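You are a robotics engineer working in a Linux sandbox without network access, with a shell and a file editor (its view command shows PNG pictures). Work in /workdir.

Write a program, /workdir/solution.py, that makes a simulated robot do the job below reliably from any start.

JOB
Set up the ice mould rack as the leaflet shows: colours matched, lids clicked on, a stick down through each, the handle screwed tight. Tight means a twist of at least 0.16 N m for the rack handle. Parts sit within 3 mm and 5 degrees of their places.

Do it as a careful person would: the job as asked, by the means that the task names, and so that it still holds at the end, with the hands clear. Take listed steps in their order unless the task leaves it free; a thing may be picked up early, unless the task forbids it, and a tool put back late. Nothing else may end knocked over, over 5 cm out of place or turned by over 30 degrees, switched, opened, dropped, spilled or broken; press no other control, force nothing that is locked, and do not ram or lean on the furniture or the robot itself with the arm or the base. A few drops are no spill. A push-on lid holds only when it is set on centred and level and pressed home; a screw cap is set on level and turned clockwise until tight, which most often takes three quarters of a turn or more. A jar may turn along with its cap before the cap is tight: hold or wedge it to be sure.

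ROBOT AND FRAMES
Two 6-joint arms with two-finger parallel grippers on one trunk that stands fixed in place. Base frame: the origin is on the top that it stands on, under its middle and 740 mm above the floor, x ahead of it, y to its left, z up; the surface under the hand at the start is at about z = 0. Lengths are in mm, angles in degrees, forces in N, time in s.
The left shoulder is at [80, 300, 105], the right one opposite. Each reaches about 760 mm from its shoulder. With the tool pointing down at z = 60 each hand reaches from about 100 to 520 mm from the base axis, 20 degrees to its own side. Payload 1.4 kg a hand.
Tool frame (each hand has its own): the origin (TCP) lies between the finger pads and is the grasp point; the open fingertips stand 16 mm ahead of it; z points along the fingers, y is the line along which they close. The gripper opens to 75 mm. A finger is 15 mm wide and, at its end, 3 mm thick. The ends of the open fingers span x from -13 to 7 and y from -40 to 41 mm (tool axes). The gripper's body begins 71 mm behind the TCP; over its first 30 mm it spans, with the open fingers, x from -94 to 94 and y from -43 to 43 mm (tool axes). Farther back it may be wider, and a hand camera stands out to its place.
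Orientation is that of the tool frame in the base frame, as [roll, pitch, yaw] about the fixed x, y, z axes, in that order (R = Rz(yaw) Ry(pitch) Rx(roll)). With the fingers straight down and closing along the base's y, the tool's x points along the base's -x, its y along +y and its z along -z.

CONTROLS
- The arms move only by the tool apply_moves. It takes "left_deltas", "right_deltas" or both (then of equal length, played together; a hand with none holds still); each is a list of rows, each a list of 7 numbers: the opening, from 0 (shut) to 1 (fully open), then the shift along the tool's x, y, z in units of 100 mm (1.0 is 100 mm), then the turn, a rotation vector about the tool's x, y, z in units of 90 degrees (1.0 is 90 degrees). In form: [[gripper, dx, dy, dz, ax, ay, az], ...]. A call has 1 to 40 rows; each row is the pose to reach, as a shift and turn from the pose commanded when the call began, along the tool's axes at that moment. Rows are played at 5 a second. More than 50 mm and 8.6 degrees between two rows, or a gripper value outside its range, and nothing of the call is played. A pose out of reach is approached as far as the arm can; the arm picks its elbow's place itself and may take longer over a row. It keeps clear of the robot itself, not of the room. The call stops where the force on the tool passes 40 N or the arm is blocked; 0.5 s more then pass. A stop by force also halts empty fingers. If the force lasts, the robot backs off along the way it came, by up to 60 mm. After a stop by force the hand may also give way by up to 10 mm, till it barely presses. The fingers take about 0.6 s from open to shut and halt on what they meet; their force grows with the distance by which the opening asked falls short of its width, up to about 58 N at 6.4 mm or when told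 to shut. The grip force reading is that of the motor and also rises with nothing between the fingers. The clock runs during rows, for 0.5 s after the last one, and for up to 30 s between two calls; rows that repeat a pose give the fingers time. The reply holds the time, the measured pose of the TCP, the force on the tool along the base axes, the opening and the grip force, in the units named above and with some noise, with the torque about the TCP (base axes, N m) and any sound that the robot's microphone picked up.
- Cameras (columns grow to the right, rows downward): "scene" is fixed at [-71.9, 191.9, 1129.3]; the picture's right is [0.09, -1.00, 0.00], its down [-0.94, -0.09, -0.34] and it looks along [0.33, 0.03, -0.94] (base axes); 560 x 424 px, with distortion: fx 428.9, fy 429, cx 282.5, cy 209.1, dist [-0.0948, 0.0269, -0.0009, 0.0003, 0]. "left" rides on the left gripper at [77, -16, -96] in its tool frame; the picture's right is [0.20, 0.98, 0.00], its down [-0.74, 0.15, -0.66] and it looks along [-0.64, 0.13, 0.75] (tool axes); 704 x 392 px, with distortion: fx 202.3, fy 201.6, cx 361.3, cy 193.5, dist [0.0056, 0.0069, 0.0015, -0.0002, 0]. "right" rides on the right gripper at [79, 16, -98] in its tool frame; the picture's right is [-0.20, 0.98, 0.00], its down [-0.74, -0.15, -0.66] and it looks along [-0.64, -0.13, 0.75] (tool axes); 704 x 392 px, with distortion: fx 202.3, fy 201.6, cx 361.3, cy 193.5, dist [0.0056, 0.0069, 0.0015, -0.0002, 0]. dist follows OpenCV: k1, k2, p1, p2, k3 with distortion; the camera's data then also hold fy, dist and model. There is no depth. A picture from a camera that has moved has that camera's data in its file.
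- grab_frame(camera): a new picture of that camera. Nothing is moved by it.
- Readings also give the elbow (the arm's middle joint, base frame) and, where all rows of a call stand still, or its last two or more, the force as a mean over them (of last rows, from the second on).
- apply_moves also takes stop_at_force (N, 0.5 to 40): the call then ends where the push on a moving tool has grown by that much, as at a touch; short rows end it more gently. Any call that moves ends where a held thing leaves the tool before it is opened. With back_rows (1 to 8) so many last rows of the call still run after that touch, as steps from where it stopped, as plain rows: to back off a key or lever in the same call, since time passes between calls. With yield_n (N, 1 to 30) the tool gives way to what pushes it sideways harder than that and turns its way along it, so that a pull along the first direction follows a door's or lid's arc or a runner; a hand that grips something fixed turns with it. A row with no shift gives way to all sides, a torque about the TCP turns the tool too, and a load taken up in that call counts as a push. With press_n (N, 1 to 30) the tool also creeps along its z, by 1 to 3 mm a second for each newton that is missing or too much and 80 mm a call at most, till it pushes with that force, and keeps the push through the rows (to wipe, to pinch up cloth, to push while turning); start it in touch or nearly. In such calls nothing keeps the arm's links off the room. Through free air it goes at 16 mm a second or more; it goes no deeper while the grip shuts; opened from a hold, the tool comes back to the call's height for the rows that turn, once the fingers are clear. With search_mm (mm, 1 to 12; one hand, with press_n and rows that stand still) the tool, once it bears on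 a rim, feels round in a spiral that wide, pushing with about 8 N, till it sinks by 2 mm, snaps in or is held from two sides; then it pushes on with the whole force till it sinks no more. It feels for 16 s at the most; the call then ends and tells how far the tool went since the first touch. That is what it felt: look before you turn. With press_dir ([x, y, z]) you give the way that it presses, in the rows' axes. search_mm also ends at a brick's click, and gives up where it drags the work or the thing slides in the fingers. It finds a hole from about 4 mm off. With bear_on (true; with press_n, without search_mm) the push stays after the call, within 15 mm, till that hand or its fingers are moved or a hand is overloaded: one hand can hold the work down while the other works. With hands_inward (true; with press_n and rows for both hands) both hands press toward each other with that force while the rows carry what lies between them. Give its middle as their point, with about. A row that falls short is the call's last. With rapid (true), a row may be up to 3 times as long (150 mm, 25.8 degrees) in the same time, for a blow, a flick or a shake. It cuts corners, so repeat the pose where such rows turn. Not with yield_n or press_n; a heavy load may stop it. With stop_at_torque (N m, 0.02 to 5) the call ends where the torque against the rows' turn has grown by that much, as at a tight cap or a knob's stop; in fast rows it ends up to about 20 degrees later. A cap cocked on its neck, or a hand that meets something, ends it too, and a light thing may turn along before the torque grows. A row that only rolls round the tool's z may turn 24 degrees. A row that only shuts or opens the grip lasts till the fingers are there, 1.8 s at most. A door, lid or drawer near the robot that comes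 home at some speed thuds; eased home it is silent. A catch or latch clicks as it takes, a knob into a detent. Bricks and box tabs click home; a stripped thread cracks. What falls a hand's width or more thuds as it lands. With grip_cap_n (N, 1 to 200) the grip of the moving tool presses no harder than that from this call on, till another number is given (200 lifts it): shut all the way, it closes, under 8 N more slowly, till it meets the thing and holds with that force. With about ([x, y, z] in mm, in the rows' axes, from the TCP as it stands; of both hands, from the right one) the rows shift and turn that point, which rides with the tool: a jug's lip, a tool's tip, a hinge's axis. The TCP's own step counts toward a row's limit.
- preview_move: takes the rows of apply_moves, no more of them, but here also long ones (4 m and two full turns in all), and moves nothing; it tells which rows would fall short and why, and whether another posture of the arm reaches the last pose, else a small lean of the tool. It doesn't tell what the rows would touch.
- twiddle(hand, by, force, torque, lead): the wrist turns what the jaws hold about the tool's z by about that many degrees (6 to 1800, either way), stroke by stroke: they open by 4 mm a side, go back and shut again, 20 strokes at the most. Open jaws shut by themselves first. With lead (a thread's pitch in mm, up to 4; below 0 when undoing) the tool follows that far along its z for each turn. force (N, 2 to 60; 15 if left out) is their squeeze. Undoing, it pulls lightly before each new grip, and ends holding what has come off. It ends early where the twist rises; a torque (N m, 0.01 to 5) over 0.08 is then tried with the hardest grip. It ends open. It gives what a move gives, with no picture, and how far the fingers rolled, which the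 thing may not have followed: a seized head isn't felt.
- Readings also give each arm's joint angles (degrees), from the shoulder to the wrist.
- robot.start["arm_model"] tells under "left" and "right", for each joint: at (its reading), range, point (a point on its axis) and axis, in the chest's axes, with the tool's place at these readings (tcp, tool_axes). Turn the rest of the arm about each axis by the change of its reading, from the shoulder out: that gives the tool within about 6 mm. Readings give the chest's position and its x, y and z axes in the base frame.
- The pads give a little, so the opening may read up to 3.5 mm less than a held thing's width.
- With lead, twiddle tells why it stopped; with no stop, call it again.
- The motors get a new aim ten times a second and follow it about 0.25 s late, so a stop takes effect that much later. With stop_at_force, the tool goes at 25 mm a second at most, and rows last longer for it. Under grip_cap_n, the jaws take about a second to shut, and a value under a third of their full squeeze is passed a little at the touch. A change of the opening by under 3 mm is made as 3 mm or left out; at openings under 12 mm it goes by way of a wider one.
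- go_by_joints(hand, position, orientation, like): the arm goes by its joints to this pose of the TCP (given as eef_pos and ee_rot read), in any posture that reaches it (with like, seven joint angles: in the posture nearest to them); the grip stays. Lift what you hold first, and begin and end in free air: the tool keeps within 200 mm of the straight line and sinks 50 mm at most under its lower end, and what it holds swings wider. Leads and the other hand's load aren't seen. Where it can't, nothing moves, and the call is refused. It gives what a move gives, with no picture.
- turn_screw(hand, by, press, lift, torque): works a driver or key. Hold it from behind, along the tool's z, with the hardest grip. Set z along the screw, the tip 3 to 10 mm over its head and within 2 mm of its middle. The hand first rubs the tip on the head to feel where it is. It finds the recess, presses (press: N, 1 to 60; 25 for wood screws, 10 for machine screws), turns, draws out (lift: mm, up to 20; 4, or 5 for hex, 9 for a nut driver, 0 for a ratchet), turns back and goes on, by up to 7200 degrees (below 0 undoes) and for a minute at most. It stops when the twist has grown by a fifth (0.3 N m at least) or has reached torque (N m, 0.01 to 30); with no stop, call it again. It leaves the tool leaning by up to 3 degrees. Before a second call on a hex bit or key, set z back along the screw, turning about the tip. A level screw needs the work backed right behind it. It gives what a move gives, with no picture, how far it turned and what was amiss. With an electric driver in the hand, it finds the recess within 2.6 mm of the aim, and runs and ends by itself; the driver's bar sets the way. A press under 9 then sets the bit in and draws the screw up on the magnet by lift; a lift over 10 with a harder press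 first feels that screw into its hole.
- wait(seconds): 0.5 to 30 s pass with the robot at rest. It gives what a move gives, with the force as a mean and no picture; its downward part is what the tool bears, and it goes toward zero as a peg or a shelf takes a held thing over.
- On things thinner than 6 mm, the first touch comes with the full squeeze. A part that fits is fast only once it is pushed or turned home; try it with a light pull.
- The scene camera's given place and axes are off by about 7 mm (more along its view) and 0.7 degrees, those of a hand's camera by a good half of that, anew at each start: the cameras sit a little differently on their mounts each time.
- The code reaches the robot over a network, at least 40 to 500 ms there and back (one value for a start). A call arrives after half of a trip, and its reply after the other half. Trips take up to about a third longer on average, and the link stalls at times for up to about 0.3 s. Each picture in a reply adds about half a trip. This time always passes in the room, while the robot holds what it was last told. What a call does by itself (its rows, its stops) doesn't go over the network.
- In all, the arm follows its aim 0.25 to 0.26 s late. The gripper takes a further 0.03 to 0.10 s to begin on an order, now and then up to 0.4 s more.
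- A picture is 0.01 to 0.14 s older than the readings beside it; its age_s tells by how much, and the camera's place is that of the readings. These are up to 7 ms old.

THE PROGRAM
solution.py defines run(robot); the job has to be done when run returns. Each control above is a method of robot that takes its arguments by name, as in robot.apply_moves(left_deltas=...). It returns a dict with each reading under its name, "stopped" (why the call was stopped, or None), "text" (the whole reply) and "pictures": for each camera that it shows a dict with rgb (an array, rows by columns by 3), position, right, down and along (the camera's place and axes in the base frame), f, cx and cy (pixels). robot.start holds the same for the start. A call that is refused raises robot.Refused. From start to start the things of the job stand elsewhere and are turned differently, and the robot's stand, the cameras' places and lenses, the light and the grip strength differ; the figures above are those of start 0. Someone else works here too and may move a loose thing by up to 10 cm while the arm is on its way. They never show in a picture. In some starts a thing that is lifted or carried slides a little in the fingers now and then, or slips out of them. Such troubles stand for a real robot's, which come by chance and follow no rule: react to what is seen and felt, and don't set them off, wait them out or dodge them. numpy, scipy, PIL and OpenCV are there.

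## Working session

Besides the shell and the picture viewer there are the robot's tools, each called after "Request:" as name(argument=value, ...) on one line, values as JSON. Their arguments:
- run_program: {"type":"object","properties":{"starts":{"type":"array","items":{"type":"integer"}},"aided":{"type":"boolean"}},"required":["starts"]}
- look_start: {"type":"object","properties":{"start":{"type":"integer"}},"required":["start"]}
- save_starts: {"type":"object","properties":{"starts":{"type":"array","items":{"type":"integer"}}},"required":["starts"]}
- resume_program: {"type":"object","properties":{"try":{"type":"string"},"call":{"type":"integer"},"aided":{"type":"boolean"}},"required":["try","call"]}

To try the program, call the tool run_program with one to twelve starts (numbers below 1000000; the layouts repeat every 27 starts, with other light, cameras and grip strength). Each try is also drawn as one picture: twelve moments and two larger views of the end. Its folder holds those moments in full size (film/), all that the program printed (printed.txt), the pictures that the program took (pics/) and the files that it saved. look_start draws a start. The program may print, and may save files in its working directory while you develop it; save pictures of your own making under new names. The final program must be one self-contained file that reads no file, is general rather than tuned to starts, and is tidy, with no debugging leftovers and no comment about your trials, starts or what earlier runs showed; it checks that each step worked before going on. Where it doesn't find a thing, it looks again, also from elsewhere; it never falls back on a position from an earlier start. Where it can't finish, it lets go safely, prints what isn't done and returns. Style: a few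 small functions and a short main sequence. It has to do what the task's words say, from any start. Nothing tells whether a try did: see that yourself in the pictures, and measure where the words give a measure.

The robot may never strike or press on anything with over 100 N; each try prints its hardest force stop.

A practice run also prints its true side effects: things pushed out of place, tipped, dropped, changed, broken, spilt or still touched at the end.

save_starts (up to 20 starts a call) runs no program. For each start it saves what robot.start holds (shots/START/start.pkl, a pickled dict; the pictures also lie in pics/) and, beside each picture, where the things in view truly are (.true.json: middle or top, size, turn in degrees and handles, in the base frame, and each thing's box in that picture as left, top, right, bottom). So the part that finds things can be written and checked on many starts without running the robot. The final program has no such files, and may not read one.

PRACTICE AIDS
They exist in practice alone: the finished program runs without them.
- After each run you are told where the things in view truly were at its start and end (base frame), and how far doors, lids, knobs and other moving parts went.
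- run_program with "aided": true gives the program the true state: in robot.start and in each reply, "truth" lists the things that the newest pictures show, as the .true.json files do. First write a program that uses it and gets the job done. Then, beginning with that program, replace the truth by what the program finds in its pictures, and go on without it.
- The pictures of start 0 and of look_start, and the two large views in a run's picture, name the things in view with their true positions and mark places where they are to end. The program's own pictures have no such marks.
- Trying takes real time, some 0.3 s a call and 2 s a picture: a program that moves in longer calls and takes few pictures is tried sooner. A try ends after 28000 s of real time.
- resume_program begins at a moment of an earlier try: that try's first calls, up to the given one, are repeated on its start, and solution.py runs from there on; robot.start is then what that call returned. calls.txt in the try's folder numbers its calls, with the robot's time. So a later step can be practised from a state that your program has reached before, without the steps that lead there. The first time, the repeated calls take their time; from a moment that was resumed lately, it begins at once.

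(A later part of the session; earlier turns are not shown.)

```bash
cd /workdir/dev; cat src/n_job.py
```

```text
# ---------------------------------------------------------------- taking a part

def relocate(scene, part, views):
    """Finds the things anew that lie round the place where a loose part was."""
    if isinstance(part, Stick):
        scene.update_holder(views)
    else:
        scene.update_parts(views, [part.colour], part.middle)
    log('relocated', ' | '.join(f'{p} {p.middle.round().astype(int)} t{p.tilt:.0f} {p.score:.2f}' for p in scene.loose() if p.colour == part.colour))


def watch(scene, arm, view):
    """Makes sure that the loose parts near by are still where they were."""
    for part in scene.loose((Mould, Lid, Handle)):
        if part.score > SURE and np.linalg.norm((part.middle - view.tool[:3, 3])[:2]) < 220 and part is not arm.held and not part.checked:
            part.others = Obstacles(scene.solids(part))
            colouring = part.colouring(view)
            if colouring is not None and colouring < 0.1 and all(np.linalg.norm(part.middle - spot) > 20 for spot in scene.doubted):
                scene.doubted.append(part.middle)
                log('gone', part, part.middle, colouring)
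                relocate(scene, part, [view] + scene.look_round(arm, part.middle))
                raise Trouble(f"the {part} seemed to be gone")


def sight(scene, part, view, *options):
    """Fits a loose part to a picture, a stick by way of its holder, and tells how well it matches."""
    if part not in scene.contents(scene.holder):
        return scene.examine(part, [view], *options)
    score = scene.examine(scene.holder, [view])
    log('stick itself', scene.examine(part, [view], None, (3, 2)), gap(scene.holder.place, part.place))
    return score


def check(scene, arm, part, R=None):
    """Looks at a loose part from near by, and all round it if it is not as expected."""
    azimuth = heading(part.middle - arm.base)
    if isinstance(part, Stick) and R is not None:
        R = leaning(azimuth, 10, wrap(heading(part.place[:3, 1]) - azimuth, 180))
    R = leaning(azimuth, 10) if R is None else R
    view, before = scene.look_at(arm, apply(part.place, part.focus * Z), R, part=part), part.place
    part.score = sight(scene, part, view)
    log('check', part, part.middle, part.tilt, part.score)
    if part.score <= 0.5:
        part.place, views = before, [view] + scene.look_round(arm, part.middle)
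        part.score = 0 if isinstance(part, Stick) else scene.examine(part, views)
        log('check again', part, part.middle, part.tilt, part.score)
        if part.score <= 0.65:
            return relocate(scene, part, views)
        view = max(views, key=part.agreement)
    part.checked = True
    part.orient(view)
    scene.table.forget(Obstacles(part.solids()))
    watch(scene, arm, view)


def pick(scene, arm, part, grasp, tool):
    """Takes a part and lifts it."""
    grip, part.checked = inv(tool) @ part.place, False
    scene.go(arm, up(part.rises[0]) @ tool)
    view, before = arm.look(), part.place
    score = sight(scene, part, view, np.minimum(part.freedom(), [4, 4, 1.5, 1.5, 1.5, 4]), (5, 3, 2))
    log('hover', part, gap(before, part.place), score)
    if score < 0.25:
        part.place = before
        if part.colouring(view) is not None:
            raise Trouble(f"the {part} is not where it was")
    tool, out = part.place @ inv(grip), pull(scene, part)
    arm.straight(up(8) @ tool)
    arm.settle(up(8) @ tool)
    arm.straight(up(-2 * isinstance(part, Lid)) @ tool, free=False)
    arm.shut(grasp.squeeze)
    log('shut', arm.width, grasp.width, gap(arm.tool, tool), arm.force)
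    if isinstance(part, Lid) and abs(arm.width + grasp.width - 30.5) < 3.5:
        grip = grip @ pose(spin(Z, 90))
    elif abs(arm.width - grasp.width + 1) > 3.5 or arm.width < 0.6:
        arm.open(grasp.opening)
        arm.straight(up(part.rises[0]) @ arm.tool)
        raise Trouble(f"the {part} was not caught")
    arm.held, arm.grip = part, nudged(np.eye(4), gap(arm.tool, tool) * (1, 0, not isinstance(part, Lid), 0, 1, 0)) @ grip
    if out.any():
        arm.straight(shift(out + 3 * Z) @ tool, free=False)
    arm.straight(shift(out + part.rises[0] * Z) @ tool)


def feel_grip(scene, arm, view):
    """Corrects where the held part sits in the fingers, trying wide turns and slides where a small correction does not fit."""
    part, old = arm.held, arm.grip
    score = scene.examine(part, [view], part.slip, (8, 5, 3, 2), view.tool)
    if score < 0.45:
        fitted = part.place
        part.search(view, view.tool @ pose(spin(Y, np.arange(-40, 41, 2)), np.outer(range(-12, 7, 3), arm.grip[:3, 2])[:, None]).reshape(-1, 4, 4) @ arm.grip)
        wide = scene.examine(part, [view], part.slip, (5, 3, 2), view.tool)
        log('wide', score, wide, gap(np.eye(4), inv(view.tool) @ part.place @ inv(old)))
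        if wide < score + 0.2:
            part.place = fitted
    arm.grip = inv(view.tool) @ part.place
    log('in hand', gap(np.eye(4), arm.grip @ inv(old)), score)


def let_go(arm, place):
    part, arm.held = arm.held, None
    part.place, part.oriented, part.misses = place, False, 0
    arm.push((0, 0, 0), 0)
    arm.open(min(arm.width + 17, 75))
    with suppress(Trouble):
        arm.straight(up(part.rises[0]) @ arm.tool)


def touch_down(scene, arm, tool):
    """Brings the held part down on the table, after a look at the spot."""
    part = arm.held
    watch(scene, arm, scene.look_at(arm, (tool @ arm.grip)[:3, 3], tool[:3, :3], 150))
    scene.go(arm, up(part.rises[0]) @ tool)
    arm.straight(up(-2) @ tool, free=False, mm=7)
    log('touch down', part, (tool @ arm.grip)[:3, 3], gap(arm.tool, tool), arm.force)


def plan_swing(scene, arm):
    """Tool poses that swing round the knob of the held handle while its foot stands on the table, or None."""
    knob, lean, share = apply(arm.grip, KNOB * Z), lean_of(arm.grip), np.linspace(0, 1, 9)
    grips = pinch(KNOB, 0, lean + (-22 - lean) * share) @ shift(-knob)
    spots = np.reshape([spot for spot in free_spots(scene, arm.held, 25) if not spot[2] and spot[0] > 20], (-1, 1, 1, 1, 3))
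    tilts = np.outer((-4, 0, 4), 1 - share) - 4 * share
    tools = (pose(spin(Z, ANY_WAY)[:, None, None] @ spin(Y, tilts), spots) @ grips).reshape(-1, len(share), 4, 4)
    q = arm.joints_for(np.concatenate([tools, up(25) @ tools[:, ::8]], 1))
    tools, q = (column[slack(q).min(1) > 4] for column in (tools, q))
    room = arm.room(q[:, :9:4], scene.obstacles(arm), arm.width).min(1) if len(tools) else np.zeros(1)
    if room.max() < 4:
        return None
    q, ahead = q[:, 0], tools[:, 0, 2, 2]
    cost = 4 * ramp(room, 16, 4) + 99 * (room < 4) + abs(q[:, 4:]).sum(1) / 60 + ramp(q[:, 2], 70, 20) + abs(q[:, 0] - arm.q[0]) / 300 - 6 * ahead
    log('swing', lean, (tools[cost.argmin(), 0] @ arm.grip)[:3, 3], tilt_of(tools[cost.argmin(), 0] @ pose(DOWN)), q[cost.argmin()], room[cost.argmin()])
    return tools[cost.argmin()]


def swing(scene, arm, tools):
    """Stands the handle on the table, swings the loosened fingers round its knob till they hold it from above, and looks how they do."""
    part, knob = arm.held, apply(arm.grip, KNOB * Z)
    touch_down(scene, arm, tools[0])
    arm.push(knob, 5)
    arm.shut(13)
    tools = shift((arm.tool @ arm.grip - tools[0] @ arm.grip)[:3, 3]) @ tools
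    log('stands', apply(arm.tool, arm.grip[:3, 3]), arm.force)
    sunk = 0
    for tool in tools:
        arm.send(along([arm.aim, arm.loaded(arm.joints_for(up(-sunk) @ tool), knob, 7)], 12, 3))
        sunk = (apply(tool, knob) - apply(arm.tool, knob))[2]
        log('   swung', apply(arm.tool, knob) - apply(tool, knob), arm.force, arm.width)
        if sunk > 10:
            break
    arm.shut(part.squeeze)
    standing = arm.tool
    arm.straight(up(25) @ standing)
    view = arm.look()
    x, lean = grid(range(-9, 10, 3), range(-90, 10)).reshape(-1, 2).T
    places = standing @ shift(np.outer(x, X) + knob) @ inv(pinch(KNOB, 0, lean))
    sink = places[:, 2, 3] - 7 * np.hypot(places[:, 0, 2], places[:, 1, 2])
    part.search(view, view.tool @ inv(standing) @ (shift(np.outer(-sink, Z)) @ places)[abs(sink) < 16])
    log('found', lean_of(inv(view.tool) @ part.place), apply(inv(view.tool) @ part.place, 105 * Z))
    score = scene.examine(part, [view], [2, 0.7, 0.4, 1, 1, 1], (3, 2, 2), view.tool)
    arm.grip = inv(view.tool) @ part.place
    log('fitted', lean_of(arm.grip), apply(arm.grip, 105 * Z), arm.grip[:3, 3], score)


def upright(scene, arm):
    """Gets the knob of the held handle into the fingers from above. One that keeps missing the stud is stood on the table and looked at again."""
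    part = arm.held
    for again in (part.misses % 3 == 2, False):
        if -76 < lean_of(arm.grip) < 30 and (again or not part.goes_home(arm.grip, arm.width)) and (tools := plan_swing(scene, arm)) is not None:
            swing(scene, arm, tools)


# ---------------------------------------------------------------- putting a part in the rack

FACE = 18  # the steps of a stroke from one of the knob's ten faces to the next
GIVE = 1.5  # how far a part that has been fed onto something reads below it


def track_rack(scene, arm, view):
    """Corrects where the rack is, and looks round for it if it is not there."""
    old = scene.rack.place
    score = scene.examine(scene.rack, [view])
    log('rack', gap(old, scene.rack.place), score)
    if score < 0.3:
        tops = [80 * (hole in scene.seated(Lid)) or 74 * (hole in scene.seated(Mould)) for hole in range(6)]
        views = scene.look_round(arm, scene.rack.middle)
        scene.move(scene.rack, max((search_rack(view, tops) for view in views), key=lambda found: found[0])[1])
        scene.examine(scene.rack, views)
        raise Trouble("the rack has been moved")


def aim_at(scene, arm, hole, tool):
    """Brings the held part over a hole, looks at both, and gives the tool's pose for the part's release there."""
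    part, grip = arm.held, arm.grip
    turned = scene.rack.place[:3, :3].T @ (tool @ grip)[:3, :3]
    scene.go(arm, up(part.rises[1]) @ tool)
    view = arm.look()
    old = scene.rack.place
    score = scene.examine(scene.rack, [view], [3, 3, 0.01, 0.01, 0.01, 0.7], (4, 3, 2))
    log('rack near', gap(old, scene.rack.place), score)
    if score < 0.3:
        raise Trouble("the rack is not where it was")
    feel_grip(scene, arm, view)
    if np.linalg.norm(gap(grip, arm.grip)[3:]) > 8:
        raise Trouble(f"the {part} has turned in the fingers")
    spot = scene.rack.seat_for(part, hole, part.release)[:3, 3]
    if isinstance(part, Stick):
        lid = scene.seated(Lid)[hole]
        if scene.examine(lid, [view], [1.5, 1.5, 0.3, 1, 1, 0.01], (4, 3, 2)) > 0.4:
            log('slot', apply(lid.place, lid.height * Z) - spot, lid.tilt)
            spot[:2] = apply(lid.place, lid.height * Z)[:2]
    log('truly', part.middle, truths(part.middle))
    return pose(scene.rack.place[:3, :3] @ turned, spot + (part.misses > 1) * DICE.normal(0, (1.2, 1.2, 0))) @ inv(arm.grip)


def foot_height(arm):
    return (arm.tool @ arm.grip)[2, 3]


def feed(arm, tool, touch, end):
    """Lines the held part's foot up over the height at which it may touch, and lowers it step by step. Tells whether it has got to the end."""
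    foot, spot = arm.grip[:3, 3], (tool @ arm.grip)[:3, 3]
    aim, last = up(-spot[2]) @ tool, np.inf
    arm.straight(up(touch + 13) @ aim)
    arm.settle(up(touch + 13) @ aim, foot)
    for height in np.arange(touch + 7, end - 9, -5):
        arm.straight(up(height) @ aim, free=False)
        log('   fed', height, apply(arm.tool, foot) - spot * (1, 1, 0), arm.force)
        if foot_height(arm) < end or foot_height(arm) > last - 2.6:
            break
        last = foot_height(arm)
        if last > touch + 1:
            aim = shift(0.7 * (spot - apply(arm.tool, foot)) * (1, 1, 0)) @ aim
    return foot_height(arm) < end


def landed(arm, *levels):
    """Corrects how far the held part's foot is from the camera, now that it bears on one of these heights."""
    ray = unit(arm.grip[:3, 3] - arm.mount()[:3, 3])
    off = min((level - GIVE - foot_height(arm) for level in levels), key=abs)
    log('landed', foot_height(arm), off, arm.force)
    arm.grip = shift(ray * np.clip(off / min(arm.tool[2, :3] @ ray, -0.3), -5, 5)) @ arm.grip


def put_mould(scene, arm, tool):
    if not feed(arm, tool, Rack.centre, Rack.centre - 8):
        return False
    arm.straight(tool, free=False, mm=7)
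    return foot_height(arm) < Mould.release + 6


def hook(scene, arm, tool):
    """Tilts the held lid, hooks its skirt over the mould's rim, and levels it."""
    foot = apply(tool, arm.grip[:3, 3])
    stages = ((14, 6, 20), (14, 6, 8), (14, -3.5, 7), (0, -2.5, 4), (0, 0, -2))
    ways = np.array([[shift(foot + aside * way + rise * Z) @ pose(spin(np.cross(Z, way), tilt)) @ shift(-foot) @ tool for tilt, aside, rise in stages]
                     for way in circle(1, n=8)])
    q = arm.joints_for(ways[:, :3])
    under = [mould for mould in scene.seated(Mould).values() if np.linalg.norm((mould.middle - foot)[:2]) < 10]
    spare = np.minimum(slack(q), arm.room(q, scene.obstacles(arm, *under), arm.width) + 3).min(1)
    if spare.max() < 0.5:
        return feed(arm, tool, Lid.seat + 4, Lid.seat)
    first, *rest = ways[(np.minimum(spare, 5) + DICE.uniform(0, 1, len(ways)) - 9 * (spare < 0.5)).argmax()]
    arm.straight(first)
    arm.settle(first, arm.grip[:3, 3])
    for T in rest:
        arm.straight(T, free=False, mm=4)
    log('hooked', apply(arm.tool, arm.grip[:3, 3]) - foot, arm.force, spare.round())


def put_lid(scene, arm, tool):
    """Sets a lid on its mould and presses it till it clicks."""
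    foot, arm.heard = arm.grip[:3, 3], ""
    hook(scene, arm, tool)
    for newtons in range(8, 39, 6):
        if "snap" in arm.heard or arm.force[2] > 33 or foot_height(arm) > Lid.seat + 5:
            break
        arm.push(foot, newtons)
    log('pressed', newtons, apply(arm.tool, foot) - apply(tool, foot), arm.force)
    return "snap" in arm.heard


def put_stick(scene, arm, tool):
    """Feeds a stick into its slot, and lets it slide down till the fingers shut on nothing above it."""
    if not feed(arm, tool, Lid.seat + Lid.height, Stick.release + 5):
        landed(arm, Lid.seat + Lid.height - 0.5, Lid.seat + Lid.rim[1])
        return False
    opening = arm.width + 15
    for _ in range(5):
        arm.open(opening)
        arm.straight(up(max(Stick.seat + Stick.height + 20 - arm.tool[2, 3], 0)) @ arm.tool)
        arm.shut(arm.squeeze)
        log('slid', arm.width)
        if arm.width < 0.6:
            break
        arm.straight(up(-12) @ arm.tool, free=False)
    return True


def stroke(arm, tool, knob):
    """The joint angles, two degrees apart, of the longest clockwise stroke about the knob that passes this tool pose; and where it does."""
    axis = shift(*apply(tool, knob)[:2], 0)
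    q = arm.joints_for(axis @ pose(spin(Z, np.arange(180, -181, -2))) @ inv(axis) @ tool)
    free = np.r_[(slack(q[:-1]) > 2) & (abs(np.diff(q, axis=0)).max(1) < 12) & (arm.own_room(q[:-1], 46) > 6), False]
    first = last = 90
    while free[last + 1] and last < 144:
        last += 1
    while first and free[first - 1] and last - first < 90:
        first -= 1
    log('strokes', first, last)
    return q[first:last + 1], 90 - first


def tighten(arm, tool):
    """Screws the handle down stroke by stroke, bearing on it so that the rack stays put. Tells whether it has got tight."""
    knob = apply(arm.grip, KNOB * Z)
    q, at = stroke(arm, tool, knob)
    turned = careful = snug = 0
    for _ in range(40):
        twist = 0
        with suppress(Trouble):
            while at < len(q) - 1 and twist < TIGHT and snug < 30:
                step = min(1 if turned < careful else 6, len(q) - 1 - at)
                at, turned = at + step, turned + 2 * step
                arm.send(along([arm.aim, arm.loaded(q[at] + np.clip(8 * (q[at] - arm.q), -arm.PLAY, arm.PLAY), knob, 9)], 25, 7))
                twist = arm.reply[arm.hand + "_ft_torque"][2]
                careful, snug = turned + 30 if twist > 0.16 else careful, snug + 2 * step if twist > 0.24 else 0
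                if twist > 0.16 or at == len(q) - 1:
                    log('turn', turned, twist, rotvec(arm.tool[:3, :3] @ arm.tool_at(arm.aim)[:3, :3].T)[2], apply(arm.tool, knob) - apply(tool, knob), arm.force, arm.width)
        tight, snug = twist >= TIGHT or snug >= 30, 0
        if (tight and turned > 360) or turned > 2500:
            return tight
        arm.push(knob, 0)
        arm.open(46)
        back = at % FACE if at >= FACE else 0
        arm.follow(q[back:at + 1:3][::-1], free=False)
        arm.shut(Handle.squeeze)
        at = back
        if arm.width < 20:
            raise Trouble("the handle has not stayed on the stud")
    return False


def put_handle(scene, arm, tool):
    """Feels the rack's height with the handle's socket, sets that on the stud, and screws it tight."""
    feed(arm, shift(22 * scene.rack.place[:3, 1]) @ tool, Rack.centre, Rack.centre - 10)
    landed(arm, Rack.centre)
    arm.straight(up(22) @ arm.tool)
    tool = aim_at(scene, arm, 6, tool)
    feed(arm, tool, Rack.stud_top, Handle.seat + 1)
    log('on stud', foot_height(arm), truths(scene.rack.middle))
    if abs(foot_height(arm) + GIVE - Handle.release) > 2.8:
        return False
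    arm.held.tight = tighten(arm, up(foot_height(arm) - Handle.release) @ tool)
    return True


def confirm(scene, arm, part):
    """Makes sure by sight that a mould or a lid is where it has been put in the rack."""
    def shown(views):
        seat, score = part.place, scene.examine(part, views, [1.5, 1.5, 2, 1, 1, 0.01])
        log('PLACED', part, part.hole, gap(seat, part.place), score, truths(part.middle))
        part.place = seat
        return score > 0.5
    if not isinstance(part, Plastic):
        return log('PLACED', part, part.hole)
    if not shown([scene.look_at(arm, apply(part.place, part.height * Z), arm.tool[:3, :3])]) and not shown(views := scene.look_round(arm, part.middle)):
        part.hole = None
        relocate(scene, part, views)
        raise Trouble(f"the {part} is not in its place")


def deliver(scene, arm, wanted):
    """Puts the held part in the rack, or on the table for another grip."""
    part = arm.held
    if type(part) is scene.due() is Handle and arm.width > 20 and np.isfinite(home_costs(scene, part, [6])[0, scene.workers.index(arm), 0]):
        upright(scene, arm)
    hole, tool = destination(scene, arm, wanted)
    if hole is not None:
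        view = scene.look_at(arm, (scene.rack.middle + scene.rack.seat_for(part, hole, 48)[:3, 3]) / 2, tool[:3, :3], 140)
        track_rack(scene, arm, view)
    else:
        view = arm.look()
    feel_grip(scene, arm, view)
    hole, tool = destination(scene, arm, hole)
    log('deliver', part, hole, arm.joints_for(tool))
    if hole is None:
        touch_down(scene, arm, tool)
        return let_go(arm, tool @ arm.grip)
    tool = aim_at(scene, arm, hole, tool)
    if not {Mould: put_mould, Lid: put_lid, Stick: put_stick, Handle: put_handle}[type(part)](scene, arm, tool):
        part.misses += 1
        arm.straight(up(part.release + part.rises[1] - foot_height(arm)) @ arm.tool)
        raise Trouble(f"the {part} did not go in")
    part.hole = hole
    let_go(arm, up(part.seat - part.release) @ tool @ arm.grip)
    confirm(scene, arm, part)


# ---------------------------------------------------------------- the job

def look_again(scene):
    """Looks over all the table for the parts that are missing."""
    scene.sweeps += 1
    views = [view for arm in scene.workers for view in sweep(scene, arm, DICE.uniform(-15, 15))]
    scene.update_parts(views, (PURPLE, ORANGE, GREEN, STEEL))
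    log('swept', ' | '.join(f'{p} {p.middle.round().astype(int)} t{p.tilt:.0f} {p.score:.2f}' for p in scene.loose(scene.due())))


def advance(scene):
    """Takes one step toward having the parts that are due in the rack, after taking out a handle that lies in it."""
    wanted = [part for part in scene.loose(Handle) if pull(scene, part).any()] or [part for part in scene.loose(scene.due()) if scene.free_holes(part)]
    sure = [part for part in wanted if part.score > SURE or part.checked]
    unchecked = sorted((part for part in wanted if not part.checked and part.looks < 3), key=lambda part: part.looks - part.score)
    way = choose(scene, sure) if sure else None
    if way is None and unchecked:
        part = unchecked[0]
        part.looks += 1
        return check(scene, sorted(scene.workers, key=lambda arm: np.linalg.norm(part.middle - arm.base))[-(part.looks == 2)], part)
    if way is None:
        log('no way', *[f'{p} {p.middle}' for p in sure])
        return look_again(scene)
    part, arm, grasp, hole = way
    log('choose', part, part.middle, part.tilt, arm.hand, part.grasps.index(grasp), hole)
    tool = reach(scene, arm, part, part.place, part.rises[0], [grasp])[1][0]
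    part.failures.append(tool)
    arm.opening = grasp.opening
    if part.checked:
        pick(scene, arm, part, grasp, tool)
        deliver(scene, arm, hole)
    else:
        check(scene, arm, part, tool[:3, :3])
        part.failures.pop()


def recover(scene):
    """Makes sure of what the hands hold after something has gone wrong."""
    for arm in scene.workers:
        if arm.held:
            width = arm.width
            arm.shut(arm.squeeze)
            log('recover', width, arm.width)
            if arm.width < 0.6:
                part, arm.held = arm.held, None
                scene.things.remove(part)
                spot = arm.tool[:3, 3]
                log('LOST', part, spot)
                scene.update_parts(scene.look_round(arm, spot), [part.colour], spot)


def assemble(scene):
    """Puts all the parts in the rack, in the leaflet's order."""
    done = vain = 0
    while scene.due() and vain < 24 and scene.sweeps < 4:
        checkpoint(scene)
        try:
            holding = [arm for arm in scene.workers if arm.held]
            deliver(scene, holding[0], None) if holding else advance(scene)
        except Trouble as trouble:
            log('TROUBLE', trouble)
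            vain += 1
            with suppress(Trouble):
                recover(scene)
        vain += 1
        if done < (count := len(scene.things) - len(scene.loose(Thing))):
            done, vain, scene.sweeps = count, 0, 0


def retire(scene):
    """Leaves what a hand still holds on the table, takes the hands clear, and tells what is not done."""
    for arm in scene.workers:
        with suppress(Trouble):
            if arm.held:
                tool = destination(scene, arm, None, home=False)[1]
                touch_down(scene, arm, tool)
                let_go(arm, tool @ arm.grip)
        with suppress(Trouble):
            scene.park(arm)
    missing = [f"{count - len(scene.seated(kind))} x {kind.__name__.lower()}" for kind, count in JOB.items() if len(scene.seated(kind)) < count]
    missing += ["tightening the handle" for handle in scene.seated(Handle).values() if not handle.tight]
    print("Not done: " + ", ".join(missing) if missing else "The rack is set up.")
```

```bash
cd /workdir/dev; cat src/f_things.py
```

```text
# ---------------------------------------------------------------- the things of the job

KNOB = 105.0  # how far the middle of the handle's knob is from its foot


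class Thing:
    """Something whose shape is known. Its own origin is the middle of its foot, and z runs up through it."""

    centre, fewest = 0.0, 20  # the height of its middle; the fewest points of its edges that show it well
    oriented, home_grasps = False, None  # whether orient has been at work; the grasps that it goes home in, if they differ
    slip = [3, 0.7, 2, 1, 3, 1]  # how far it may be from where it is thought to be in the fingers, along and about the tool's axes
    patience = np.inf  # how often it may miss its place before it is set down for a new grip
    riders = ()  # the parts that help to show it, each with its pose in this thing's axes

    def __init__(self, place, colour=None):
        self.place, self.colour = place, colour
        self.hole = None  # where in the rack it has been put
        self.others = None  # the obstacles that may hide it
        self.score, self.checked = 1.0, False  # how sure it is, and whether it has been seen from near by
        self.failures, self.looks = [], 0  # the tool poses that have not got it home; how often it has been looked for
        self.misses = 0  # how often it has not gone in since it was taken

    def __str__(self):
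        return COLOURS[self.colour] + type(self).__name__.lower()

    @classmethod
    def lying(cls, colour, middle, yaw=0.0, tilt=0.0):
        """One that has its middle here and leans by tilt toward yaw."""
        return cls(pose(spin(Z, yaw) @ spin(Y, tilt), middle) @ shift(0, 0, -cls.centre), colour)

    @property
    def middle(self):
        return apply(self.place, self.centre * Z)

    @property
    def tilt(self):
        return tilt_of(self.place)

    def solids(self):
        return [(self.place, solid) for solid in self.bulk]

    def hidden(self, view, points):
        return np.zeros(len(points), bool) if self.others is None else self.others.hide(points, view.eye)

    def marks(self, view, place, reach):
        """Marks on its edges if it had this pose, and how many points of these are in view."""
        marks, step = (np.concatenate(column) for column in zip(*self.edges(view, place, reach)))
        step[self.hidden(view, apply(place, marks[:, :3]))] = np.nan
        marks, count = marks[step > 9], np.isfinite(step).sum()
        for part, seat in self.riders:
            more, seen = part.marks(view, place @ seat, reach)
            marks, count = np.r_[marks, np.c_[apply(seat, more[:, :3]), more[:, 3:]]], count + seen
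        return marks, count

    def refit(self, views, spread=None, reaches=(8, 5, 3, 2), pivot=None):
        """Moves its edges onto those in the pictures. The spread is for a shift and a turn in the pivot's axes."""
        pivot = shift(self.middle) if pivot is None else pivot
        x, relative = np.zeros(6), inv(pivot) @ self.place
        for reach in reaches:
            marks = [(view, found) for view in views if len(found := self.marks(view, self.place, reach)[0]) >= 4]
            if marks:
                x = solve(lambda x: np.concatenate([misses(view, found, nudged(pivot, x) @ relative) for view, found in marks]),
                          self.freedom() if spread is None else spread, reach / 2, x, 2)
                self.place = nudged(pivot, x) @ relative

    def agreement(self, view):
        """The share of its visible edges that the picture has, when it may be shifted a little."""
        marks, count = self.marks(view, self.place, 3)
        off = misses(view, marks, self.place) - grid(*[np.arange(-2, 2.1, 0.5)] * 2).reshape(-1, 2) @ marks[:, 5:].T
        return ramp(abs(off) - 0.3 * view.scale(self.middle), 1.3, 0.5).sum(1).max() / max(count, self.fewest)

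    def likeness(self, views):
        """How well the pictures that show its place agree that it is there, from 0 to 1; None if none does."""
        scores = [ramp(colouring, 0, 0.7) * self.agreement(view) for view in views if (colouring := self.colouring(view)) is not None]
        return np.mean(sorted(scores)[len(scores) // 3:]) if scores else None

    def colouring(self, view):
        """How well its colours fit those in the picture; None if too little of it is in view."""
        return 1.0

    def orient(self, view):
        """Makes out what only a picture from near by shows."""

    def goes_home(self, grip, width):
        """Whether it can be put in its place with this grip."""
        return True

    def search(self, view, places):
        """Moves it to the one of these poses that lays the longest stretches of its silhouette on steps in the picture."""
        def support(place):
            _, uv, normal = self.silhouette(view, place, 90)
            lengths = np.linalg.norm(uv - np.roll(uv, 1, 0), axis=1)
            uv = uv + grid((-1.5, 0, 1.5), [0])
            steps = np.linalg.norm(view.colours(uv + 1.2 * normal) - view.colours(uv - 1.2 * normal), axis=-1)
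            return np.nansum((ramp(steps, 6, 22) - 0.5) * np.minimum(lengths, np.roll(lengths, -1)), 1).max()
        self.place = max(places, key=support)

    def silhouette(self, view, place, count):
        """The outlines of its convex pieces, without what lies within another piece."""
        pieces = [outline(view, place, corners, count // (2 if n else 1)) for n, corners in enumerate(self.pieces)]
        points, uv, normal = (np.vstack(column) for column in zip(*pieces))
        keep = np.ones(len(uv), bool)
        for _, rim, out in pieces:
            if len(rim) and len(pieces) > 1:
                keep &= (uv @ out.T - (rim * out).sum(1)).max(1) > -0.5
        return points[keep], uv[keep], normal[keep]

    def tinted(self, view):
        return lambda rgb: np.dstack([rgb, 120 * view.tint(rgb, self.colour)])


class Plastic(Thing):
    """A mould or a lid."""

    def holes(self):
        return np.flatnonzero(Rack.hole_colours == self.colour)

    def edges(self, view, place, reach):
        """Steps along its rim, and along its silhouette except where the rim or the rack's colour would mislead."""
        radius, height, sign = self.rim
        eye = unit(apply(inv(place), view.eye) - height * Z)
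        all_round = sign < 0 and reach <= 3 and eye[2] > 0.25
        points, uv, normal = self.silhouette(view, place, 64)
        marks, step = edge_marks(view, points, uv, normal, reach, self.tinted(view) if reach > 2 else None)
        if self.hole is not None:
            step[view.tint(view.colours(uv + normal * (reach + 1)), self.colour) > 0.4] = np.nan
        yield marks, np.where(all_round & (points[:, 2] > height - 8), np.nan, step)
        points, uv, normal = outline(view, place, circle(radius, height, 64), 48)
        keep = all_round | (eye[2] > 0.25) & (points @ unit(eye * (1, 1, 0)) > 0.3 * radius)
        marks, step = edge_marks(view, points[keep], uv[keep], normal[keep], reach, brightness, sign)
        yield marks, 1.7 * step

    def colouring(self, view):
        """How much more its inside has its colour than its surroundings do."""
        points, uv, normal = outline(view, self.place, self.pieces[0][::2], 24)
        seen = ~self.hidden(view, apply(self.place, points))
        if seen.sum() < 8:
            return None
        inward = (uv[seen].mean(0) - uv[seen]) * np.array([0.2, 0.55])[:, None, None]
        *inside, around = view.tint(view.colours(uv[seen] + np.r_[inward, [normal[seen] * (1.5 + 2 * view.scale(self.middle))]]), self.colour)
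        if np.isfinite(inside).sum() < 16:
            return None
        return np.nanmean(inside) - (self.hole is None) * np.nansum(around) / max(np.isfinite(around).sum(), 1)


class Mould(Plastic):
    centre, focus, height, rim = 37.0, 37.0, 70.0, (22.8, 70, -1)
    seat, release, rises = 6.0, 8.0, (25, 54)
    slip, patience = [3, 0.7, 2, 1.5, 3, 1.5], 1
    pieces = [np.r_[circle(17.5, -1, 64), circle(24, 70, 64)]]
    bulk = [(0, 0, 17.5, 24.5, 0, 70)]
    balls = beads((0, 0, 14, 22), (0, 0, 58, 28), count=2)
    grasps = ([Grasp(pinch(62, 6, lean), ANY_WAY, 48, 66, 10, abs(lean) / 15) for lean in range(-60, 61, 12)]
              + [Grasp(pinch(50, 10, side * lean), ANY_WAY, 45, 66, 10, lean / 15) for lean in (72, 85, 100, 115, 130) for side in (-1, 1)])

    def rests(self, spot, azimuth):
        """How it can be left on a spot of the table: standing, or lying with its mouth sideways or toward the arm."""
        return [shift(spot)] + [self.lying(None, spot + 21 * Z, azimuth + yaw, 84.5).place for yaw in (95, 180, -95)]

    def freedom(self):
        return [20, 20, 4, 0.3, 0.3, 0.01] if self.tilt < 10 else [20, 20, 4, 6, 6, 12]

    def edges(self, view, place, reach):
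        """Seen straight into its mouth, its floor is all that shows how it leans."""
        yield from super().edges(view, place, reach)
        eye = apply(inv(place), view.eye)
        if self.hole is None and np.hypot(*eye[:2]) < 0.25 * eye[2] and eye[2] < 230:
            points, uv, normal = outline(view, place, circle(16, 2, 64), 32)
            marks, step = edge_marks(view, points, uv, normal, reach, lambda rgb: 150 * chroma(rgb) / (rgb.max(-1) + 15), -1)
            clear = np.hypot(*(points + (eye - points) * self.height / eye[2])[:, :2].T) < 20
            yield marks, np.where(clear & (step > 9), step, np.nan)


class Lid(Plastic):
    """A cap, and on it a boss with a funnel to the slot, which lies along x."""

    centre, focus, height, rim = 10.0, 10.0, 25.0, (27.3, 11, 1)
    seat, release, rises, patience = 68.5, 68.5, (25, 26), 3
    pieces = [drum(27.3, 0, 11), box((-10, -5.8, 11), (10, 5.8, height))]
    bulk = [(0, 0, 27.3, 27.3, 0, 11), (10, 5.8, 0, 0, 11, height)]
    balls = np.c_[circle(22, 6, 12), np.full(12, 8)]
    by_boss = [Grasp(pinch(11 + abs(lean) / 10, 16, lean, turn), EITHER_WAY, width, width + 20, 20, abs(lean) / 10 + turn / 60)
               for lean in range(-40, 31, 10) for turn, width in ((0, 11.5), (90, 20))]
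    by_skirt = [Grasp(pinch(3.5 + abs(lean) / 8, 16, lean), ANY_WAY, 54.5, 72, 10, 3 + abs(lean) / 10) for lean in (-40, -25, -10, 10, 25)]
    grasps = by_boss + by_skirt
    home_grasps = by_boss + [NO_GRASP] * len(by_skirt)

    def goes_home(self, grip, width):
        return width < 30

    def rests(self, spot, azimuth):
        return [level_pose(*spot[:2], yaw, spot[2]) for yaw in (0, 45, 90, 135)]

    def freedom(self):
        return [20, 20, 4, 4, 4, 4 if self.oriented else 0.01]

    def edges(self, view, place, reach):
        yield from super().edges(view, place, reach)
        if self.oriented and reach <= 3:
            for corners in (self.pieces[1], self.pieces[1][1::2]):
                yield edge_marks(view, *outline(view, place, corners, 20), 2)

    def orient(self, view):
        """Turns it so that the boss's top is brighter than the funnel and the surroundings."""
        def frame(half_length, half_width, z):
            return np.r_[grid(np.linspace(-half_length, half_length, 7), (-half_width, half_width), [z]).reshape(-1, 3),
                         grid((-half_length, half_length), (-half_width / 3, half_width / 3), [z]).reshape(-1, 3)]
        zones = np.r_[frame(5, 0.7, self.height - 2), frame(8.7, 4.6, self.height), frame(11.7, 7.4, self.height)]
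        weights = np.repeat([-1, 1.6, -0.6], len(zones) // 3)
        places = self.place @ pose(spin(Z, np.arange(0, 180, 4))[:, None], grid(*[np.linspace(-2, 2, 7)] * 2, [0]).reshape(-1, 3))
        scores = np.nan_to_num(np.log(brightness(view.at(apply(places, zones))) + 10) @ weights)
        self.place, self.oriented = places[scores.max(1).argmax(), 24], True
        self.refit([view], None, (2, 2))


class Stick(Thing):
    """Its width lies along x, and its ends are round."""

    centre, focus, height, fewest = 57.0, 82.0, 114.0, 8
    seat, release, rises = 9.0, 68.0, (34, 38)
    slip = [1.5, 0.5, 1, 0.7, 2, 0.3]
    spine = np.outer(np.arange(5, 111, 3), Z)
    foot = (5 * (Z - spin(Y, np.arange(-90, 91, 10)) @ Z)[:, None] + (Y, -Y)).reshape(-1, 3)
    pieces = [np.r_[foot, height * Z - foot]]
    bulk = [(5, 1, 0, 0, 0, height)]
    balls = beads((0, 0, 4, 6), (0, 0, 110, 6), count=10)
    by_faces = [Grasp(pinch(height, 8, lean), EITHER_WAY, 2, 24, 20, abs(lean) / 15 + abs(height - 58) / 20)
                for lean in range(-50, 51, 10) for height in (48, 58, 72, 90)]
    by_edges = [Grasp(pinch(height, 8, lean, 90), EITHER_WAY, 10, 22, 20, 2 + abs(lean) / 15 + abs(height - 58) / 20)
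                for lean in range(-60, 0, 10) for height in (48, 58, 72, 90)]
    grasps = by_faces + by_edges

    def holes(self):
        return range(6)

    def rests(self, spot, azimuth):
        return []

    def freedom(self):
        return [1.5, 1.5, 0.1, 1, 1.5, 0.01]

    def edges(self, view, place, reach):
        """The strip along its middle line, and the places where its colour ends at its foot."""
        points, uv, normal = line(view, place, self.spine, Z)
        half = sum(abs(((view.project(apply(place, points + side)) - uv) * normal).sum(1, keepdims=True)) for side in (5 * X, Y))
        strip, step = edge_marks(view, points, uv, normal, reach, half=np.maximum(half, 1.2))
        yield strip, step
        own, down = np.median(view.colours(strip[1:8, 3:5]), 0), unit(uv[0] - uv[1])
        points, uv, normal = outline(view, place, self.foot, 60)
        tip = normal @ down > 0.75
        yield edge_marks(view, points[tip], uv[tip], normal[tip], reach, lambda rgb: np.linalg.norm(rgb - own, axis=-1).clip(0, 70), -1)


class Handle(Thing):
    """A steel socket, a rod and a black knob, which counts as its middle."""

    centre, focus, height = KNOB, 80.0, 116.0
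    seat, release, rises, squeeze, tight = 50.0, 57.0, (30, 19), 30, False
    slip = [1, 0.7, 0.4, 1, 0.3, 1]
    pieces = [drum(15.2, 95, 116), drum(7, 0, 19), drum(3.9, 19, 95)]
    bulk = [(0, 0, 7, 5, 0, 95), (0, 0, 16, 16, 95, 116)]
    balls = np.r_[beads((0, 0, 6, 9), (0, 0, 88, 7), count=7), [(0, 0, KNOB, 19)]]
    grasps = ([Grasp(pinch(KNOB, 8, lean), ANY_WAY, 31, 50, 30, abs(abs(lean) - 66) / 15) for lean in (-60, -70, -85, -100, 60, 72, 85, 100)]
              + [Grasp(pinch(65, 13, lean), ANY_WAY, 8, 24, 30, 9) for lean in (-100, -85, -70, 70, 85, 100)])
    home_grasps = [Grasp(pinch(KNOB, 4, -22), ANY_WAY, 31, 50, 30)] * 2 + [NO_GRASP] * 12

    def holes(self):
        return [6]

    def goes_home(self, grip, width):
        """It has to be held from above, with its socket in the camera's view."""
        return -38 < lean_of(grip) < -6

    def rests(self, spot, azimuth):
        return [self.lying(None, spot + 16 * Z + spin(Z, yaw) @ (50 * X), yaw, 85).place for yaw in azimuth + np.array([-90, -45, 0, 45, 90])]

    def freedom(self):
        return [20, 20, 0.3, 0.5, 0.5, 12] if self.oriented else [20, 20, 4, 3, 3, 12]

    def orient(self, view):
        """Lays it on the table or on a board, whichever the picture shows round its knob."""
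        knob = view.project(self.middle)
        around = view.at(view.on_level(knob, 20) * (1, 1, 0) + circle(30, BOARD / 2))
        pale = np.nansum(view.tint(around, PALE)) / (np.nansum(view.woodiness(around)) + 1)
        self.place = self.lying(None, view.on_level(knob, 16 + BOARD * ramp(pale, 0.3, 0.7)), heading(self.place[:3, 2]), 85).place
        self.oriented = True
        self.refit([view], None, (5, 3, 2))

    def edges(self, view, place, reach):
        yield edge_marks(view, *self.silhouette(view, place, 60), reach, self.tinted(view))

    @staticmethod
    def rod_scores(view, places):
        """For each of these poses, how much of the rod is colder in colour than the wood to both sides of it; NaN if it is out of view."""
        axis = apply(places, np.outer(np.arange(36, 88, 5), Z))
        aside = 11 * unit(np.cross(axis - view.eye, places[..., None, :3, 2]))
        rod, flanks = view.at(axis), np.minimum(warmth(view.at(axis - aside)), warmth(view.at(axis + aside)))
        scores = ramp(greyness(rod), 0, 0.5) * ramp(flanks - np.maximum(warmth(rod), 0), 0.1, 0.35)
        seen = np.isfinite(scores).sum(-1)
        return np.where(seen > 5, np.nansum(scores, -1) / np.maximum(seen, 1), np.nan)

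    def colouring(self, view):
        score = (self.rod_scores(view, self.place) if self.middle[2] < 45 else 1) * greyness(view.at(self.middle + circle(7, n=6))).mean()
        return score if np.isfinite(score) else None


class Holder(Thing):
    """The block in which the sticks stand in a row along x, on a board."""

    centre, fewest, shown_by = 30.0, 40, Stick
    slots = np.arange(-2.5, 3) * 36
    bulk = [(110, 14, 0, 0, -BOARD, centre)]

    def freedom(self):
        return [10, 10, 0.01, 0.01, 0.01, 2]

    def edges(self, view, place, reach):
        """Steps round its top, and round its dark empty slots."""
        yield edge_marks(view, *outline(view, place, box((-108, -14, 0), (108, 14, self.centre))[1::2], 40), reach)
        for slot in self.slots:
            if all(abs(seat[0, 3] - slot) > 9 for _, seat in self.riders):
                yield edge_marks(view, *outline(view, place, box((slot - 6, -1.7, 0), (slot + 6, 1.7, self.centre))[1::2], 10), reach, brightness, -1)


class Rack(Thing):
    """Its y runs from the green holes to the purple ones."""

    centre, fewest, stud_top, shown_by = 48.0, 60, 62.0, Lid
    holes = np.array([[x, y, 48.0] for y in (76, 0, -76) for x in (46, -46)])
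    hole_colours = np.repeat([PURPLE, ORANGE, GREEN], 2)
    bulk = [(83, 118, 0, 0, 0, centre), (0, 0, 8, 5, centre, stud_top)]

    def seat_for(self, part, hole, z):
        """The pose of a part in this hole, or on the stud, with its foot so high."""
        return self.place @ level_pose(*np.r_[self.holes, [Z]][hole, :2], 90, z)

    def freedom(self):
        return [8, 8, 0.01, 0.01, 0.01, 2]

    def edges(self, view, place, reach):
        """Steps in colourfulness at both edges of the rings round its holes."""
        for hole, colour in zip(self.holes, self.hole_colours):
            for radius, side in ((30.7, 1), (23.2, -1)):
                points, uv, normal = outline(view, place, hole + circle(radius, n=96))
                marks, step = edge_marks(view, points, uv, normal * side, reach, chroma, 1)
                yield marks, step * (hue(view.colours(marks[:, 3:5] - 1.5 * marks[:, 5:]), colour) > 0.5)
```

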